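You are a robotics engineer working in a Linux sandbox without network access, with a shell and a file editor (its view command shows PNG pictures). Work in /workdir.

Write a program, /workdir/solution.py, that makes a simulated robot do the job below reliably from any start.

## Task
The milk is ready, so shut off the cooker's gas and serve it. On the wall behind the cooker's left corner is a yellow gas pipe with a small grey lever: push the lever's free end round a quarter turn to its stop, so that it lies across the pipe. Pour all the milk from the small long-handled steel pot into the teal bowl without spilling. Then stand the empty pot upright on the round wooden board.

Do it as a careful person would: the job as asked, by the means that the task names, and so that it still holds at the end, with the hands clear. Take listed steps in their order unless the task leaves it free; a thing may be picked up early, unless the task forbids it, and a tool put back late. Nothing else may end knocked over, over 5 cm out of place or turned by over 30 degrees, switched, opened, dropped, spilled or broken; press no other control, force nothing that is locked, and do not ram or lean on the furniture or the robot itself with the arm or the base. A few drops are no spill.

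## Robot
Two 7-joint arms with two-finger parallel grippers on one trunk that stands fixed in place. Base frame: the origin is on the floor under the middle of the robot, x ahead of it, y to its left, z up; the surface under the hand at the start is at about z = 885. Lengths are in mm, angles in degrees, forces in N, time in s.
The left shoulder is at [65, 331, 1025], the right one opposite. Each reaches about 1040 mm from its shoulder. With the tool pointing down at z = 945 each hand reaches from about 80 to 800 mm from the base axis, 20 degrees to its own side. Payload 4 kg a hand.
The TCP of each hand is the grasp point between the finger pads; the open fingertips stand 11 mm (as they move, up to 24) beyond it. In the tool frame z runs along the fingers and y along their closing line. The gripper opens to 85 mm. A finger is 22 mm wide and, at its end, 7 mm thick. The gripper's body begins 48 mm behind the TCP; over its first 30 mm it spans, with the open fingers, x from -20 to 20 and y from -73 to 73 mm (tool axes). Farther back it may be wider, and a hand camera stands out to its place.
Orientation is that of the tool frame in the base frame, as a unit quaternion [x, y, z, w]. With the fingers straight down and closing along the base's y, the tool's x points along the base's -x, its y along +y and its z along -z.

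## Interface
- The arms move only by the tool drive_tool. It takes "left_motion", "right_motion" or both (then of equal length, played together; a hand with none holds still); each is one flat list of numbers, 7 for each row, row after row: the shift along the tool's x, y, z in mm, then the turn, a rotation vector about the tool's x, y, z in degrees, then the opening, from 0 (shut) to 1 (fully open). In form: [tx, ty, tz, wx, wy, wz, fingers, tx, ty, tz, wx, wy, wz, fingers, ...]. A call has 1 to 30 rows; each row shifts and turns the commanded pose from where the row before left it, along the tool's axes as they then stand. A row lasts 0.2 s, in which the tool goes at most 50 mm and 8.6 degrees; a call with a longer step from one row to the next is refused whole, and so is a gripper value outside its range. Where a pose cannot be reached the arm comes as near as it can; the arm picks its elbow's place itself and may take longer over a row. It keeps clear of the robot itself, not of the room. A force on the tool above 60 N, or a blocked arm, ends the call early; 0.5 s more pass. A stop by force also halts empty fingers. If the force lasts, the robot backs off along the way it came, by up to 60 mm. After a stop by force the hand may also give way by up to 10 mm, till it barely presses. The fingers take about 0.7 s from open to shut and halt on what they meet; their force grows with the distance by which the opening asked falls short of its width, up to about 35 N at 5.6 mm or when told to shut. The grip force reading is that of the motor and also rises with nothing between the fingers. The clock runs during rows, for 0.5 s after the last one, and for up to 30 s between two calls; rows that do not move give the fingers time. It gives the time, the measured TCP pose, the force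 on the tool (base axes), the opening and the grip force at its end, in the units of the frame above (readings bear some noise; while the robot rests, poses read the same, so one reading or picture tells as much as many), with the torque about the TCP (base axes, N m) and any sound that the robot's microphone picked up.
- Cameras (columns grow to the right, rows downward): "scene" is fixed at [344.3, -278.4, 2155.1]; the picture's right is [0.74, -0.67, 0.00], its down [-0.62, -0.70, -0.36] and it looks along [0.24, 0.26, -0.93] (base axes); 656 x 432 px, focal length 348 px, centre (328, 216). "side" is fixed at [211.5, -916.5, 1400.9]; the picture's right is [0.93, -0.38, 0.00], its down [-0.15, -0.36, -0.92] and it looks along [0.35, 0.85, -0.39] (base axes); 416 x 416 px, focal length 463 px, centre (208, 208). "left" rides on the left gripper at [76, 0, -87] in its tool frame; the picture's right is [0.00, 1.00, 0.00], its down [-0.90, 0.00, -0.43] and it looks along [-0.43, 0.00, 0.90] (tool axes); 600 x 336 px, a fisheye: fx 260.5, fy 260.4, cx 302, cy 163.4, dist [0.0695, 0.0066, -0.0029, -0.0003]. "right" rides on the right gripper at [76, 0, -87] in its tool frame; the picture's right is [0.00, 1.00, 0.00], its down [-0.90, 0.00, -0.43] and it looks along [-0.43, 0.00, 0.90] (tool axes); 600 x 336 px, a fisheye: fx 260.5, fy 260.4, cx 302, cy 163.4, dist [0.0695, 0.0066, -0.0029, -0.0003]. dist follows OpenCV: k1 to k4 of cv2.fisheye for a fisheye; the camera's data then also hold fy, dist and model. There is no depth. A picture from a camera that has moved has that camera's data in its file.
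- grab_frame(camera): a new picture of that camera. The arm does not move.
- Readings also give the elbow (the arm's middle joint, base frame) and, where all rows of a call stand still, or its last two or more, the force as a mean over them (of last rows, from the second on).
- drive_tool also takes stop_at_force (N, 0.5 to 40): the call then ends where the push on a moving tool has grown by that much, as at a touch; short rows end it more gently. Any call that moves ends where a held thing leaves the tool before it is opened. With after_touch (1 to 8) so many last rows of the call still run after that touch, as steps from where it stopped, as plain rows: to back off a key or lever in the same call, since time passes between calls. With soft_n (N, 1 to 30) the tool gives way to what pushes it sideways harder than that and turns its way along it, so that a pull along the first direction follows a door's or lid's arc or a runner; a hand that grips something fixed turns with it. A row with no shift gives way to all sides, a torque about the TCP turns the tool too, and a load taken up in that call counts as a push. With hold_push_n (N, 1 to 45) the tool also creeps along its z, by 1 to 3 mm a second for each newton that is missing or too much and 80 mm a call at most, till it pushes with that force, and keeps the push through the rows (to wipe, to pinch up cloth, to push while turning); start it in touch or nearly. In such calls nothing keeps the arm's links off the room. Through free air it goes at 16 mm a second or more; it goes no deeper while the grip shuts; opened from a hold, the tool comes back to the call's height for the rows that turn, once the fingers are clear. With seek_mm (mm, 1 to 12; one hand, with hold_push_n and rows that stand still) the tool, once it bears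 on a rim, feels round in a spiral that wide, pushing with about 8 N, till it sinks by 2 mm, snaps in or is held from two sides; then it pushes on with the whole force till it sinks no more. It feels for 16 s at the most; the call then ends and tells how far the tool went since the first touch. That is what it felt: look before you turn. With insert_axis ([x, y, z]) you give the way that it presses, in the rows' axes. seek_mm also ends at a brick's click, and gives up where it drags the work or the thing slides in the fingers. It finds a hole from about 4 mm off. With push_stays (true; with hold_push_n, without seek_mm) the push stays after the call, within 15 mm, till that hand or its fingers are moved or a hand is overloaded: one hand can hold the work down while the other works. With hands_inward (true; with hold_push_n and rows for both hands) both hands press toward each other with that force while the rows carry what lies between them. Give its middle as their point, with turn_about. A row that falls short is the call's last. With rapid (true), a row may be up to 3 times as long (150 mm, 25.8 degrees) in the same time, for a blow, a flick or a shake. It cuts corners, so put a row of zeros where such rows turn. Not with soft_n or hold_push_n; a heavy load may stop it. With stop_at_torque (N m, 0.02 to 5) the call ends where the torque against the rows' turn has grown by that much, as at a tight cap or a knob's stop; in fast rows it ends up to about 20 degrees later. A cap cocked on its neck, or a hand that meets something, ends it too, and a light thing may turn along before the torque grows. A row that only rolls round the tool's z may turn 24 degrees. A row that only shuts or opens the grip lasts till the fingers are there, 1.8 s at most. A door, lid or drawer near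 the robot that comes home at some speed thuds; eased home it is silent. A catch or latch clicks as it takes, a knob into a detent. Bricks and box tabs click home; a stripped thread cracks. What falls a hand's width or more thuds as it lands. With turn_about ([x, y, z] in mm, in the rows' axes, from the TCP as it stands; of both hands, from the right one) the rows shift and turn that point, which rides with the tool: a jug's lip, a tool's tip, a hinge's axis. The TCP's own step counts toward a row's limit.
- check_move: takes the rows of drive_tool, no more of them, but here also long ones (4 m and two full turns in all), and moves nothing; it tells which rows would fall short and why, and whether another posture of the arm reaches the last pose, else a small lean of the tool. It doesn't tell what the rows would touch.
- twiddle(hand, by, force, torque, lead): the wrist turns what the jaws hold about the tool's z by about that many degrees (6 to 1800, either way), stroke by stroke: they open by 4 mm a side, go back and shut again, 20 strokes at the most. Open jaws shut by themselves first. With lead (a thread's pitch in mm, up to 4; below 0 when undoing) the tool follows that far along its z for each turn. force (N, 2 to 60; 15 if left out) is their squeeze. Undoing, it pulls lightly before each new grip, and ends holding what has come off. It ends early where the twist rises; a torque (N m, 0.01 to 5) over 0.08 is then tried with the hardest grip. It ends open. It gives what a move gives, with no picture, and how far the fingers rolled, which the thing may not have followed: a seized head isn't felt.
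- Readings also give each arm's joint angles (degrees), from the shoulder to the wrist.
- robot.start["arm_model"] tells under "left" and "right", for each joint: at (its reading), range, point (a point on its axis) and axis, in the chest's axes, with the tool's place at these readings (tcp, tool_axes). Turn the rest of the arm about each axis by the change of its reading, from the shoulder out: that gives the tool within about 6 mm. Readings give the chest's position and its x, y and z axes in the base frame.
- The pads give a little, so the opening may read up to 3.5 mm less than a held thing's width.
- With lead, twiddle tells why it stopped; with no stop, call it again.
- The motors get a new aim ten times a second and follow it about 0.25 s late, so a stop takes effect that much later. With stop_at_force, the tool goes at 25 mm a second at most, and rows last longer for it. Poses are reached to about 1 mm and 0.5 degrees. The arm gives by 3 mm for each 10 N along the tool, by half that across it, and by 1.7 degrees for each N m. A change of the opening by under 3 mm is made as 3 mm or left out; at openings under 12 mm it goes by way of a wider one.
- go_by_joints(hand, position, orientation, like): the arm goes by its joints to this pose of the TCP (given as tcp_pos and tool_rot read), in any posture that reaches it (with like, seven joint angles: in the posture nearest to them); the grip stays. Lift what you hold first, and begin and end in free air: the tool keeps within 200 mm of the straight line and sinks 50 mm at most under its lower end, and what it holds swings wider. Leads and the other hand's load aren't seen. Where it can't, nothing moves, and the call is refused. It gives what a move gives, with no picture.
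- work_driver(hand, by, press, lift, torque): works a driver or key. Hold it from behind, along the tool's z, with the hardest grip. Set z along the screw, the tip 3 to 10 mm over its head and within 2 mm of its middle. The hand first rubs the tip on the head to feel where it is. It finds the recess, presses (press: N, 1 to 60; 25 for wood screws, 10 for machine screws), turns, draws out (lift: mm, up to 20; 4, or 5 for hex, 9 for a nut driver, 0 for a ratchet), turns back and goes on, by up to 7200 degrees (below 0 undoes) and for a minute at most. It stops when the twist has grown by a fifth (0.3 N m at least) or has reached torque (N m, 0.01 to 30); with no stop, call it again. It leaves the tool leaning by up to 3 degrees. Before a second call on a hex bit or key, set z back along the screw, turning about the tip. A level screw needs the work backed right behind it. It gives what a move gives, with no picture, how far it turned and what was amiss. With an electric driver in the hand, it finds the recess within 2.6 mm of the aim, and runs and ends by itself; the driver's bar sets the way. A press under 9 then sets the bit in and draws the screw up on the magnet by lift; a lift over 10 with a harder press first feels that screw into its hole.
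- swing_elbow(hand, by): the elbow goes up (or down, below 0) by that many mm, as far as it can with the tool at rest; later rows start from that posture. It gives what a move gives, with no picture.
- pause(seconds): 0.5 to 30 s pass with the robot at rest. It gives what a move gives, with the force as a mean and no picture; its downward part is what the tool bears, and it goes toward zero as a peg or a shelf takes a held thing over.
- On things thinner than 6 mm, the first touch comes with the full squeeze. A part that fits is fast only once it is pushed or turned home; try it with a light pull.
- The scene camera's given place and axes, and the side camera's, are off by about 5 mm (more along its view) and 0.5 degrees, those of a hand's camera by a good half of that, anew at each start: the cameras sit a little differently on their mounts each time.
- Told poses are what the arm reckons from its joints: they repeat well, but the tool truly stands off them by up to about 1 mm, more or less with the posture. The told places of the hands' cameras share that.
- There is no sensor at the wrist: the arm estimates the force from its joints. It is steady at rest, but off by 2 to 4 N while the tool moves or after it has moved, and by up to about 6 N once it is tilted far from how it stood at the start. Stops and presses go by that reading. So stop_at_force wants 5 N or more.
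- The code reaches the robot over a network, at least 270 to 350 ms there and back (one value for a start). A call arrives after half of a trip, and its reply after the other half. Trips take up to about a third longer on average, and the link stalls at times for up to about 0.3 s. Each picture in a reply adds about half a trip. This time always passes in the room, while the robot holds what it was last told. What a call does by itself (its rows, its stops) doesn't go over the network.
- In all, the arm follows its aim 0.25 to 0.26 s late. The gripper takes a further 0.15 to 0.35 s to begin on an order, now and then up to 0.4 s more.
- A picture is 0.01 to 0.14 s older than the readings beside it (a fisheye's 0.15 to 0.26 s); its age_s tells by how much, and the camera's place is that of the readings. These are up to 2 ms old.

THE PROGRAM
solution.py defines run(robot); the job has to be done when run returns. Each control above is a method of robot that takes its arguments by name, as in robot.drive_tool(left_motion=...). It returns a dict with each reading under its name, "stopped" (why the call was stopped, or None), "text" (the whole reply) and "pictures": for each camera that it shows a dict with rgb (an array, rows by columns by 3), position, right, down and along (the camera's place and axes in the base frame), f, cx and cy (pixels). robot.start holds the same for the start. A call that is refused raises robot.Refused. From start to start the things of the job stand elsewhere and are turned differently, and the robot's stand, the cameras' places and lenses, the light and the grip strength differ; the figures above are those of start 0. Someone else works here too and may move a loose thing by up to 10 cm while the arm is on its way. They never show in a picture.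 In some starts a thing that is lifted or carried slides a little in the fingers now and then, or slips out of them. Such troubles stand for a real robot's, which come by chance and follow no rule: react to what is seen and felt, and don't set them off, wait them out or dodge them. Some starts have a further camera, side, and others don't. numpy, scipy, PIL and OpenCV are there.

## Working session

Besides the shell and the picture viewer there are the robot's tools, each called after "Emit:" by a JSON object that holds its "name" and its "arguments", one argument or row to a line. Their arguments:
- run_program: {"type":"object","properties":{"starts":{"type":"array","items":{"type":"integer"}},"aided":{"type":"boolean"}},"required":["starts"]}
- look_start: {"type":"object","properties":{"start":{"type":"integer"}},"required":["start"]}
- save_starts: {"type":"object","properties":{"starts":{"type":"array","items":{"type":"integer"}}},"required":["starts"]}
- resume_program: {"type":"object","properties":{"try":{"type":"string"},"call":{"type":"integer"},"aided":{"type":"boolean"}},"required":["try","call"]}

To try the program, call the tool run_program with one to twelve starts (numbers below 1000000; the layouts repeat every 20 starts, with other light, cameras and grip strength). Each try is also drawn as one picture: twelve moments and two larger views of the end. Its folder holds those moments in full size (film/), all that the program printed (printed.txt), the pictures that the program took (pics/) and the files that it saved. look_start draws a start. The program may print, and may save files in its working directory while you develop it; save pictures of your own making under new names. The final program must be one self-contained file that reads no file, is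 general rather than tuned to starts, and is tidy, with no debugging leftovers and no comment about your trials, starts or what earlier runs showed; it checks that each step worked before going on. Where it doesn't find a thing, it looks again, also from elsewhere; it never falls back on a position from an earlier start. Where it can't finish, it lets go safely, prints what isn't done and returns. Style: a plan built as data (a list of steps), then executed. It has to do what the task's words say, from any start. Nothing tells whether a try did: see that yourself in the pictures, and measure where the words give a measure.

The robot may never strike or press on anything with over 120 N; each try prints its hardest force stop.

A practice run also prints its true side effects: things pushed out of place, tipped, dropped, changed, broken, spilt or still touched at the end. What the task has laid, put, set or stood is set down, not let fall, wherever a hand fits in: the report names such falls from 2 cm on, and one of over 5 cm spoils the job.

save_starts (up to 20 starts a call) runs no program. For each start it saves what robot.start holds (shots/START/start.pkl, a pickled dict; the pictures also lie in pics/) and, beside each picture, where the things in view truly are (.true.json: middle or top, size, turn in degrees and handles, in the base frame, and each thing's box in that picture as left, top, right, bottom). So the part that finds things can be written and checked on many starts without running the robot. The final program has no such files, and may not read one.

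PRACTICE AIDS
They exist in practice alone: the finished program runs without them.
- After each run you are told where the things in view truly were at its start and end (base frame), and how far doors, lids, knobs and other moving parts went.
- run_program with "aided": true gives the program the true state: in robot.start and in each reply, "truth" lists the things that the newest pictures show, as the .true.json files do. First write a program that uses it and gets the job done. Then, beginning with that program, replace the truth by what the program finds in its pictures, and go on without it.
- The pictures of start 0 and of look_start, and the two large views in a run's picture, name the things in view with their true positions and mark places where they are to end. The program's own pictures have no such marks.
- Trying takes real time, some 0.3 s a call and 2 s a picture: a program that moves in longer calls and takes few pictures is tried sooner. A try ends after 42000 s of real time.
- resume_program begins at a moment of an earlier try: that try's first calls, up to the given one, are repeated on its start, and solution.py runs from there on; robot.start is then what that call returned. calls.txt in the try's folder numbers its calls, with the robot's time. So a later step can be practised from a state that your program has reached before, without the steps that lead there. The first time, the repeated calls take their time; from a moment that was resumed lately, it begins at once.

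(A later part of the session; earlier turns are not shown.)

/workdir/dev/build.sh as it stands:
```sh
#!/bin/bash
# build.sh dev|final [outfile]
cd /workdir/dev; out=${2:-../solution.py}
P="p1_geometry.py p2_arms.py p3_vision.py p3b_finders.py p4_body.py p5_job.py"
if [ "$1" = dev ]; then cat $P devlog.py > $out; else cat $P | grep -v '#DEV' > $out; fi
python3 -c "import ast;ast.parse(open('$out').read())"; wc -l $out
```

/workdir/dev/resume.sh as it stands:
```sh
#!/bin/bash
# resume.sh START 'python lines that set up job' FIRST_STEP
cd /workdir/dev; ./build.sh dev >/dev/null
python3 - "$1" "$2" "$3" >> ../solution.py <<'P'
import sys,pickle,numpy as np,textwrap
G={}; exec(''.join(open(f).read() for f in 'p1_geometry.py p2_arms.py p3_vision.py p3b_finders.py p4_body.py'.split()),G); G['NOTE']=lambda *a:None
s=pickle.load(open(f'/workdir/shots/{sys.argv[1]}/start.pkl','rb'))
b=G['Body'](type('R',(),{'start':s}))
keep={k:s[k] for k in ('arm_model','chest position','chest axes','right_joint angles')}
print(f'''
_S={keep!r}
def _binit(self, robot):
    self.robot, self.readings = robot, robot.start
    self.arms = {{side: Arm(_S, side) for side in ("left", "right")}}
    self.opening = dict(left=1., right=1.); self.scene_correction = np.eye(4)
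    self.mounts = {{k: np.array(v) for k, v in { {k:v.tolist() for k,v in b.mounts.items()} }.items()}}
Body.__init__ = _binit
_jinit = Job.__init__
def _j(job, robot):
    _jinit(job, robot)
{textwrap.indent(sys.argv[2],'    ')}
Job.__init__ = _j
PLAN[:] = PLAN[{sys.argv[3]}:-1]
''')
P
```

Emit:
{"name": "resume_program", "arguments": {
  "try": "036_start105",
  "call": 72
}}

```text
start 105: the program ran to its end; ended at 205 s after 19 calls; force stops 0; side effects: none; picture: runs/040_start105/film.png
truly, at the start (base frame, mm): cooker gas valve middle [878.0, 460.0, 1035.0], turned to 90.0 degrees (shut 0.0, open 90.0); small pot middle [735.0, -90.0, 948.0], turned 0.0 degrees; bowl middle [378.0, -330.0, 922.0], turned -90.0 degrees; round serving board middle [565.0, -415.0, 898.0], turned 7.0 degrees; french door lever middle [270.0, 526.0, 930.0], turned to -0.0 degrees (shut 0.0, open 40.0); kettle lid middle [507.0, 193.0, 1022.0], turned 80.0 degrees; ignition button middle [346.0, -80.0, 815.0], slid to -0.0 (shut 0.0, open 4.0); front right burner knob middle [340.0, -150.0, 815.0], turned to 0.0 degrees (shut 0.0, open 160.0); stove kettle middle [505.0, 180.0, 1002.0], turned 80.0 degrees; back right burner knob middle [340.0, 15.0, 815.0], turned to 0.0 degrees (shut 0.0, open 160.0); right french door middle [544.0, 555.0, 972.0], turned to 96.0 degrees (shut 0.0, open 100.0); back left burner knob middle [340.0, 110.0, 815.0], turned to 0.0 degrees (shut 0.0, open 160.0)
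truly, at the end (base frame, mm): cooker gas valve middle [878.0, 445.0, 1020.0], turned to -0.0 degrees (shut 0.0, open 90.0); small pot middle [562.0, -416.0, 939.0], turned 76.0 degrees; bowl middle [378.0, -330.0, 922.0], turned -90.0 degrees; round serving board middle [565.0, -415.0, 898.0], turned 7.0 degrees; oil bottle middle [708.0, -440.0, 1005.0], turned -90.0 degrees; vinegar bottle middle [708.0, -510.0, 1000.0], turned -80.0 degrees; right french door middle [544.0, 555.0, 972.0], turned to 96.0 degrees (shut 0.0, open 100.0); pudding box middle [603.0, -675.0, 945.0], turned -80.0 degrees; hand cream tube middle [553.0, -695.0, 965.0], turned -90.0 degrees; small basket middle [578.0, -685.0, 933.0], turned -90.0 degrees; fig jam jar middle [728.0, -595.0, 947.0], turned -90.0 degrees; detergent pump middle [494.0, -722.0, 1220.0], slid to -0.0 (shut 0.0, open 12.0); kettle lid middle [507.0, 193.0, 1022.0], turned 80.0 degrees; stove kettle middle [505.0, 180.0, 1002.0], turned 80.0 degrees; front right burner knob middle [340.0, -150.0, 815.0], turned to 0.0 degrees (shut 0.0, open 160.0); water heater pilot button middle [470.0, -866.0, 1012.0], slid to -0.0 (shut 0.0, open 7.0)
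truly, parts that move: cooker gas valve turns from 0 (shut) to 90 (open) degrees: 90 at the start, -0 to 90 on the way, -0 at the end; french door lever turns from 0 (shut) to 40 (open) degrees: -0 at the start, -0 to -0 on the way, -0 at the end; ignition button slides from 0 (shut) to 4 (open) mm: -0 at the start, -0 to -0 on the way, -0 at the end; front right burner knob turns from 0 (shut) to 160 (open) degrees: 0 at the start, 0 to 0 on the way, 0 at the end; back right burner knob turns from 0 (shut) to 160 (open) degrees: 0 at the start, 0 to 0 on the way, 0 at the end; right french door turns from 0 (shut) to 100 (open) degrees: 96 at the start, 96 to 96 on the way, 96 at the end; back left burner knob turns from 0 (shut) to 160 (open) degrees: 0 at the start, 0 to 0 on the way, 0 at the end; detergent pump slides from 0 (shut) to 12 (open) mm: -0 at the start, -0 to -0 on the way, -0 at the end
done: stand the pot on the board
done: see the milk in the bowl
```

```bash
cd /workdir; grep -v '  look\|SCORE' runs/040_start105/log.txt | cut -c1-200; grep -l leant runs/040*/*.txt; cd dev; ./resume.sh 105 "$(cat r105.txt; echo 'job.ease_elbow()')" 3
```

```text
>> take_pot 
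>> carry_to_board 
held [ 387.7 -285.1 1003.5] tilt 2.0 slid [-0.6 -3.1 -2.2] sunk 1.0 
bowl [ 361.8 -332.     0. ] 
board [ 570.1 -420.2    0. ] 
easiest [  inf   inf   inf   inf   inf   inf   inf   inf   inf   inf   inf 4852. 4803. 4938. 4893. 4779. 4374. 4284. 4334.   inf   inf   inf   inf   inf] 
  177 r drive18 p[ 474. -323. 1032.] q[-38  -4 -35 122 -11  29  15] dp[-0.2  1.2  0.1] F[-1.1 -0.1 -1.1] w6.5 
  181 r drive18 p[ 528. -398. 1033.] q[-47  21 -25  95 -26  61  92] dp[-0.4 -0.4  0.3] F[-0.2 -0.2 -1.4] w6.5 
held [ 569.4 -421.8 1007.8] tilt 1.0 slid [-0.6 -2.2 -2.9] sunk 0.0 
bowl [ 375.5 -328.2    0. ] 
board [ 564.1 -416.8    0. ] 
easiest [  inf   inf   inf   inf   inf   inf   inf   inf 2983. 2274. 1971. 1897. 1850. 1811. 1802. 1843. 1868. 1447. 1922.   inf   inf   inf   inf   inf] 
>> set_down 
  186 r drive6 p[ 522. -394.  994.] q[-48  23 -26 101 -28  54  98] dp[ 0.7 -0.1  0.3] F[ 0.4 -0.4 -1.4] w6.5 
held [ 565.  -416.9  969. ] tilt 0.0 slid [-0.7 -2.4 -2.9] sunk 0.0 
  189 r drive4 p[ 522. -394.  977.] q[-48  24 -26 102 -27  52  98] dp[ 0.  -0.1  0. ] F[ 0.7 -0.1 -0.7] w6.5 
  192 r drive18 p[ 521. -394.  965.] q[-48  25 -26 104 -28  50 100] dp[-0.9  0.2 14.1] F[ 0.5 -0.5  1.7] w6.5 stopped in row 12 (right hand): the force on the tool changed by as much as was asked; the
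held [ 563.7 -416.4  940.9] tilt 0.0 slid [-1.1 -2.2 -2.6] sunk 0.0 
  195 r drive3 p[ 521. -394.  965.] q[-48  25 -26 104 -28  50 100] dp[0. 0. 0.] F[ 0.7 -0.5  0.9] w38.1 
  198 r drive8 p[ 486. -442. 1058.] q[-56  18 -24  94 -27  69 100] dp[ 0.4 -0.5 -0.5] F[ 0.  -0.4  0. ] w38.1 
  200 r drive3 p[ 486. -442. 1058.] q[-56  18 -24  94 -27  69 100] dp[0.  0.  0.2] F[ 0.  -0.4  0. ] w85.2 
>> check_pot 
pot close [ 561.6 -416.5  906. ] 76.0 0.61 tilt 0.0 
bowl [ 378.2 -330.7    0. ] 
board [ 548.8 -415.2    0. ] 
>> check_bowl 
bowl [ 377.7 -330.9    0. ] 
board [ 548.8 -415.1    0. ] 
```

Emit:
{"name": "resume_program", "arguments": {
  "try": "036_start105",
  "call": 72
}}

```text
start 105: the program ran to its end; ended at 238 s after 39 calls; force stops 0; side effects: none; picture: runs/041_start105/film.png
truly, at the start (base frame, mm): cooker gas valve middle [878.0, 460.0, 1035.0], turned to 90.0 degrees (shut 0.0, open 90.0); small pot middle [735.0, -90.0, 948.0], turned 0.0 degrees; bowl middle [378.0, -330.0, 922.0], turned -90.0 degrees; round serving board middle [565.0, -415.0, 898.0], turned 7.0 degrees; french door lever middle [270.0, 526.0, 930.0], turned to -0.0 degrees (shut 0.0, open 40.0); kettle lid middle [507.0, 193.0, 1022.0], turned 80.0 degrees; ignition button middle [346.0, -80.0, 815.0], slid to -0.0 (shut 0.0, open 4.0); front right burner knob middle [340.0, -150.0, 815.0], turned to 0.0 degrees (shut 0.0, open 160.0); stove kettle middle [505.0, 180.0, 1002.0], turned 80.0 degrees; back right burner knob middle [340.0, 15.0, 815.0], turned to 0.0 degrees (shut 0.0, open 160.0); right french door middle [544.0, 555.0, 972.0], turned to 96.0 degrees (shut 0.0, open 100.0); back left burner knob middle [340.0, 110.0, 815.0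], turned to 0.0 degrees (shut 0.0, open 160.0)
truly, at the end (base frame, mm): cooker gas valve middle [878.0, 445.0, 1020.0], turned to -0.0 degrees (shut 0.0, open 90.0); small pot middle [548.0, -415.0, 939.0], turned -32.0 degrees; bowl middle [378.0, -330.0, 922.0], turned -90.0 degrees; round serving board middle [565.0, -415.0, 898.0], turned 7.0 degrees; right french door middle [544.0, 555.0, 972.0], turned to 96.0 degrees (shut 0.0, open 100.0); front right burner knob middle [340.0, -150.0, 815.0], turned to 0.0 degrees (shut 0.0, open 160.0); kettle lid middle [507.0, 193.0, 1022.0], turned 80.0 degrees; oil bottle middle [708.0, -440.0, 1005.0], turned -90.0 degrees; stove kettle middle [505.0, 180.0, 1002.0], turned 80.0 degrees; back right burner knob middle [340.0, 15.0, 815.0], turned to 0.0 degrees (shut 0.0, open 160.0); vinegar bottle middle [708.0, -510.0, 1000.0], turned -80.0 degrees
truly, parts that move: cooker gas valve turns from 0 (shut) to 90 (open) degrees: 90 at the start, -0 to 90 on the way, -0 at the end; french door lever turns from 0 (shut) to 40 (open) degrees: -0 at the start, -0 to -0 on the way, -0 at the end; ignition button slides from 0 (shut) to 4 (open) mm: -0 at the start, -0 to -0 on the way, -0 at the end; front right burner knob turns from 0 (shut) to 160 (open) degrees: 0 at the start, 0 to 0 on the way, 0 at the end; back right burner knob turns from 0 (shut) to 160 (open) degrees: 0 at the start, 0 to 0 on the way, 0 at the end; right french door turns from 0 (shut) to 100 (open) degrees: 96 at the start, 96 to 96 on the way, 96 at the end; back left burner knob turns from 0 (shut) to 160 (open) degrees: 0 at the start, 0 to 0 on the way, 0 at the end; detergent pump slides from 0 (shut) to 12 (open) mm: -0 at the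 start, -0 to -0 on the way, -0 at the end
done: stand the pot on the board
  trouble: the milk is not to be seen in the bowl
done: see the milk in the bowl
```

```bash
cd /workdir; grep -v '  look\|SCORE hold\|SCORE milk' runs/041_start105/log.txt | cut -c1-200 | head -60; grep -l leant runs/041*/*.txt; grep 'SCORE b' runs/040_start105/log.txt
```

```text
  171 r leg p[ 420. -250. 1030.] q[-80 -23 -95 111   8  53 -71] dq4 F[-0.1 -0.7 -1.8] w6.8 
  173 r leg p[ 419. -251. 1030.] q[ -83  -18 -103  111   15   54  -78] dq0 F[ 0.2 -0.9 -1.7] w6.8 
  174 r leg p[ 419. -251. 1030.] q[ -83  -19 -103  111   15   54  -78] dq6 F[ 0.2 -0.9 -1.7] w6.8 
  175 r leg p[ 419. -251. 1030.] q[ -86  -16 -108  111   19   55  -82] dq7 F[ 0.2 -0.3 -2. ] w6.8 
  176 r leg p[ 419. -251. 1030.] q[ -90  -14 -114  111   23   56  -86] dq7 F[ 0.2 -0.5 -1.9] w6.8 
  178 r leg p[ 419. -251. 1030.] q[ -94  -12 -121  111   26   57  -89] dq7 F[-0.1 -0.4 -2. ] w6.8 
  179 r leg p[ 419. -251. 1030.] q[ -96  -11 -123  111   27   57  -90] dq10 F[ 0.  -0.3 -2. ] w6.8 
  180 r leg p[ 419. -251. 1030.] q[-100  -10 -128  112   28   58  -92] dq9 F[ 0.4 -0.1 -1.9] w6.8 
  182 r leg p[ 419. -251. 1030.] q[-105   -9 -135  112   30   59  -94] dq9 F[ 0.5  0.2 -1.8] w6.8 
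>> take_pot 
>> carry_to_board 
held [ 385.8 -284.4 1003.6] tilt 2.0 slid [-1.2 -1.1 -1. ] sunk 1.0 
SCORE bowl 0.73 
bowl [ 378.4 -331.3    0. ] 
SCORE board 1.53 
board [ 569.5 -419.6    0. ] 
easiest [  inf   inf   inf   inf   inf   inf   inf   inf   inf 3048. 2469. 2173. 2164. 2559. 2545. 2422. 2038. 2008. 2144.   inf   inf   inf   inf   inf] 
  189 r drive18 p[ 473. -323. 1032.] q[-101   10 -107  122   21   28  -16] dp[-0.2  0.1  0.4] F[-0.4  0.   0.1] w6.8 
  193 r drive18 p[ 528. -395. 1032.] q[-75  53 -94  95  33  61  39] dp[ 0.4 -0.2 -0.5] F[ 1.5  0.6 -1.6] w6.8 
held [ 569.6 -419.3 1007.1] tilt 2.0 slid [-0.5  0.7 -2. ] sunk 0.0 
SCORE bowl 1.2 
bowl [ 376.9 -327.1    0. ] 
SCORE board 0.67 
board [ 547.9 -415.8    0. ] 
easiest [  inf   inf   inf   inf   inf   inf   inf 3264. 2398. 1946. 1822. 1848. 1896.   inf 2025. 2084. 2052. 1990. 2030.   inf   inf   inf   inf   inf] 
  200 r drive18 p[ 554. -388. 1032.] q[-67  18 -69 112  31  29 -15] dp[-0.2 -0.  -0.2] F[-2.5 -0.4 -0.5] w6.8 
  205 r drive18 p[ 580. -381. 1032.] q[-14  23 -37  96  54  63 -93] dp[-0.1 -0.6 -0.3] F[-0.7 -0.6 -2.2] w6.8 
held [ 546.9 -415.9 1007.1] tilt 2.0 slid [-1.2 -1.6 -1.2] sunk 0.0 
SCORE bowl 0.43 
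bowl [ 361.7 -324.9    0. ] 
SCORE board 0.5 
board [ 547.9 -415.8    0. ] 
easiest [  inf   inf   inf   inf   inf   inf   inf   inf 2422. 1876. 1288. 1681. 1764. 1850. 1892. 1957. 2003. 2009. 2003.   inf   inf   inf   inf   inf] 
>> set_down 
  209 r drive5 p[ 583. -382.  993.] q[-13  26 -35  98  56  60 -96] dp[ 0.6  0.4 -0.2] F[-0.4 -0.3 -1.7] w6.8 
held [ 548.6 -415.3  968. ] tilt 0.0 slid [-1.4 -1.8 -1.2] sunk 1.0 
  211 r drive4 p[ 582. -382.  978.] q[-12  27 -34 100  57  59 -98] dp[-0.4  0.3  0.4] F[ 0.  -0.6 -1.7] w6.8 
  215 r drive18 p[ 583. -382.  964.] q[ -12   28  -33  101   58   58 -100] dp[ 0.2  0.5 12.7] F[-0.1 -1.  -0.1] w6.8 stopped in row 14 (right hand): the force on the tool changed by as much as was ask
held [ 547.8 -415.4  939.6] tilt 0.0 slid [-1.4 -1.8 -1.2] sunk 0.0 
  218 r drive3 p[ 583. -382.  964.] q[ -12   28  -33  101   58   57 -100] dp[-0.1  0.   0. ] F[ 0.  -0.6 -0.1] w38.4 
  221 r drive8 p[ 546. -334. 1056.] q[ -9  19 -37  95  47  70 -93] dp[-0.6  0.9 -0.6] F[-0.1  0.3 -0.5] w38.4 
  223 r drive3 p[ 546. -334. 1056.] q[ -9  19 -37  95  48  70 -93] dp[ 0.1 -0.4 -0.3] F[-0.2  0.2 -0.6] w85.2 
>> check_pot 
pot close [ 548.4 -414.3  906. ] -32.0 0.58 tilt 0.0 
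SCORE bowl 0.42 
bowl [ 366.1 -331.7    0. ] 
SCORE board 0.78 
board [ 565.2 -413.8    0. ] 
>> check_bowl 
SCORE bowl 0.42 
bowl [ 366.3 -331.6    0. ] 
SCORE board 0.76 
board [ 565.  -414.1    0. ] 
TROUBLE the milk is not to be seen in the bowl 
>> free_right 
>> look_elsewhere 
  230 r leg p[ 525. -268. 1091.] q[ -4   8 -33 102  38  57 -73] dq2 F[-0.7 -1.6  0.6] w85.2 
  232 r leg p[ 498. -207. 1131.] q[ -5  -3 -34 107  30  45 -53] dq2 F[-1.5 -0.8  0.8] w85.2 
  234 r leg p[ 485. -185. 1151.] q[ -4  -8 -33 110  27  40 -45] dq1 F[-1.7 -0.8  0.4] w85.2 
  237 r drive3 p[ 485. -185. 1150.] q[ -4  -8 -33 110  27  40 -45] dp[0. 0. 0.] F[-1.7 -0.7  0.4] w85.2 
SCORE bowl 0.61 
SCORE board 1.49 
SCORE bowl 1.19 
SCORE board 0.76 
SCORE bowl 1.24 
SCORE board 0.72 
SCORE bowl 1.22 
SCORE board 0.71 
```

```bash
cd /workdir/dev; ./build.sh final; (python3 mock.py 'range(20)' > m_plain.txt 2>&1; for w in slip slide board bowl; do WHAT=$w python3 mock.py 'range(20)' m > m_$w.txt 2>&1; done; echo finished)
```

```text
1231 ../solution.py
Still running in the background as job /tmp/bash_jobs.1000/3ef4e3a90097 (pid 10264).
```

```bash
cd /workdir/dev; sleep 560; sed 's/\[(.*)\]//' m_plain.txt | cut -c1-140; sed 's/\[(.*)\]//' m_slip.txt | cut -c1-200
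```

```text
1 40s legs 27 clear L27 R67 grasp -65 55.0 4760.0   milk is not to be seen in the bowl
0 41s legs 25 clear L27 R40 grasp -65 55.0 4802.0   milk is not to be seen in the bowl
3 40s legs 27 clear L27 R28 grasp -65 40.0 5697.0   milk is not to be seen in the bowl
2 41s legs 25 clear L27 R49 grasp -65 55.0 4812.0   milk is not to be seen in the bowl
4 41s legs 21 clear L27 R29 grasp -65 55.0 4991.0   milk is not to be seen in the bowl
5 40s legs 28 clear L27 R67 grasp -65 55.0 4958.0   milk is not to be seen in the bowl
7 37s legs 23 clear L27 R28 grasp -65 40.0 5299.0   milk is not to be seen in the bowl
6 38s legs 24 clear L27 R44 grasp -65 55.0 4972.0   milk is not to be seen in the bowl
9 40s legs 20 clear L27 R52 grasp 65 40.0 4522.0 [  milk is not to be seen in the bowl
8 40s legs 25 clear L27 R65 grasp -65 55.0 4643.0   milk is not to be seen in the bowl
11 36s legs 24 clear L27 R58 grasp 65 40.0 4597.0 [  milk is not to be seen in the bowl
10 38s legs 30 clear L27 R67 grasp -65 55.0 4778.0   milk is not to be seen in the bowl
12 37s legs 24 clear L27 R59 grasp -65 55.0 4737.0   milk is not to be seen in the bowl
13 40s legs 20 clear L27 R52 grasp -65 55.0 5228.0   milk is not to be seen in the bowl
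14 38s legs 24 clear L27 R64 grasp -65 55.0 5034.0   milk is not to be seen in the bowl
15 39s legs 27 clear L27 R67 grasp -65 55.0 4687.0   milk is not to be seen in the bowl
17 31s legs 19 clear L27 R28 grasp -65 40.0 5561.0   milk is not to be seen in the bowl
16 41s legs 23 clear L20 R58 grasp 65 40.0 4216.0 [  milk is not to be seen in the bowl
18 39s legs 20 clear L27 R37 grasp -65 55.0 4953.0   milk is not to be seen in the bowl
19 39s legs 19 clear L27 R37 grasp -65 55.0 5088.0   milk is not to be seen in the bowl
0 45s legs 29 clear L27 R40 grasp -65 55.0 1376.0   0 slip [  49. -417.  906.] 0 -4.0|right arm was stopped: left|milk is not to be seen in the bowl
1 68s legs 33 clear L27 R49 grasp -65 40.0 4221.0   1 slip [ -26. -249.  909.] 11 13.0|right arm was stopped: left|milk is not to be seen in the bowl
2 47s legs 34 clear L27 R49 grasp -65 55.0 1729.0   2 slip [ -21. -477.  890.] 0 -76.0|right arm was stopped: left|milk is not to be seen in the bowl
3 45s legs 31 clear L27 R28 grasp 65 55.0 1515.0 [  3 slip [-100. -466.  906.] 0 -32.0|right arm was stopped: left|milk is not to be seen in the bowl
4 61s legs 31 clear L27 R33 grasp -65 55.0 4991.0   4 slip [ -38. -350.  890.] 0 -16.0|right arm was stopped: left|milk is not to be seen in the bowl
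5 44s legs 31 clear L27 R64 grasp 65 55.0 1486.0 [  5 slip [ -90. -453.  906.] 0 -25.0|right arm was stopped: left|milk is not to be seen in the bowl
7 35s legs 23 clear L27 R28 grasp -65 40.0 5299.0   milk is not to be seen in the bowl
6 69s legs 34 clear L27 R33 grasp -65 55.0 4972.0   6 slip [  30. -285.  890.] 0 3.0|right arm was stopped: left|milk is not to be seen in the bowl
8 46s legs 32 clear L27 R65 grasp -65 55.0 1499.0   8 slip [ -75. -444.  906.] 0 -22.0|right arm was stopped: left|milk is not to be seen in the bowl
10 45s legs 34 clear L27 R67 grasp 65 55.0 1359.0 [  10 slip [  62. -375.  906.] 0 -0.0|right arm was stopped: left|milk is not to be seen in the bowl
9 70s legs 30 clear L27 R33 grasp 65 40.0 4522.0 [  9 slip [  20. -288.  890.] 0 29.0|right arm was stopped: left|milk is not to be seen in the bowl
11 52s legs 31 clear L27 R54 grasp 65 40.0 4597.0 [  11 slip [ 135. -118.  901.] 23 -43|right arm was stopped: left|milk is not to be seen in the bowl
12 67s legs 33 clear L27 R37 grasp -65 40.0 4350.0   12 slip [-117. -263.  912.] 6 10.0|right arm was stopped: left|milk is not to be seen in the bowl
13 36s legs 20 clear L27 R52 grasp -65 55.0 5228.0   milk is not to be seen in the bowl
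15 36s legs 27 clear L27 R67 grasp -65 55.0 4687.0   milk is not to be seen in the bowl
14 62s legs 34 clear L27 R17 grasp -65 55.0 5034.0   14 slip [  96. -161.  907.] 14 26.|right arm was stopped: left|milk is not to be seen in the bowl
16 70s legs 32 clear L20 R57 grasp -65 40.0 3915.0   16 slip [ -41. -271.  915.] 1 28.0|right arm was stopped: left|milk is not to be seen in the bowl
17 76s legs 35 clear L27 R28 grasp -65 40.0 5142.0   17 slip [ -33. -379.  890.] 0 -43.|right arm was stopped: left|milk is not to be seen in the bowl
18 45s legs 26 clear L27 R37 grasp 65 55.0 1380.0 [  18 slip [  65. -360.  906.] 0 -30.|right arm was stopped: left|milk is not to be seen in the bowl
19 57s legs 24 clear L27 R37 grasp -65 55.0 5088.0   19 slip [ -74. -301.  890.] 0 9.0|right arm was stopped: left|milk is not to be seen in the bowl
```

```bash
cd /workdir/dev; for w in slide board bowl; do echo == $w $(wc -l < m_$w.txt); sed 's/\[(.*)\]//; s/|milk is not to be seen in the bowl//; s/milk is not to be seen in the bowl//' m_$w.txt | awk '{ if ($0 ~ /\|/ || $0 ~ /R-|R[0-9] |R1[0-9] /) print }' | cut -c1-330; grep -c 'not done' m_$w.txt; done
```

```text
== slide 20
12 74s legs 32 clear L27 R38 grasp -65 55.0 4737.0   right arm has no free way on from |right arm has no free way on from 
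0
== board 20
0
== bowl 20
4 81s legs 28 clear L27 R49 grasp -65 55.0 4991.0   4 moved bowl [ 75. -28.   0.]|right arm has no free way on from |right arm has no free way on from 
17 344s legs 35 clear L27 R28 grasp -65 40.0 5561.0   17 moved bowl [ 37. -55.   0.]|right arm has no free way on from |right arm has no free way on from |pot is out of reach|pot is out of reach|pot is out of reach|pot is out of reach|pot is out of reach|pot is out of reach|pot is out of reach|not done: pour the milk into the b
1
```

```bash
cd /workdir/dev; ./build.sh final; cp ../solution.py final_042.py; awk 'length>120' ../solution.py | wc -l; grep -c 'NOTE\|LOG(\|DEV' ../solution.py
```

```text
1231 ../solution.py
0
0
```

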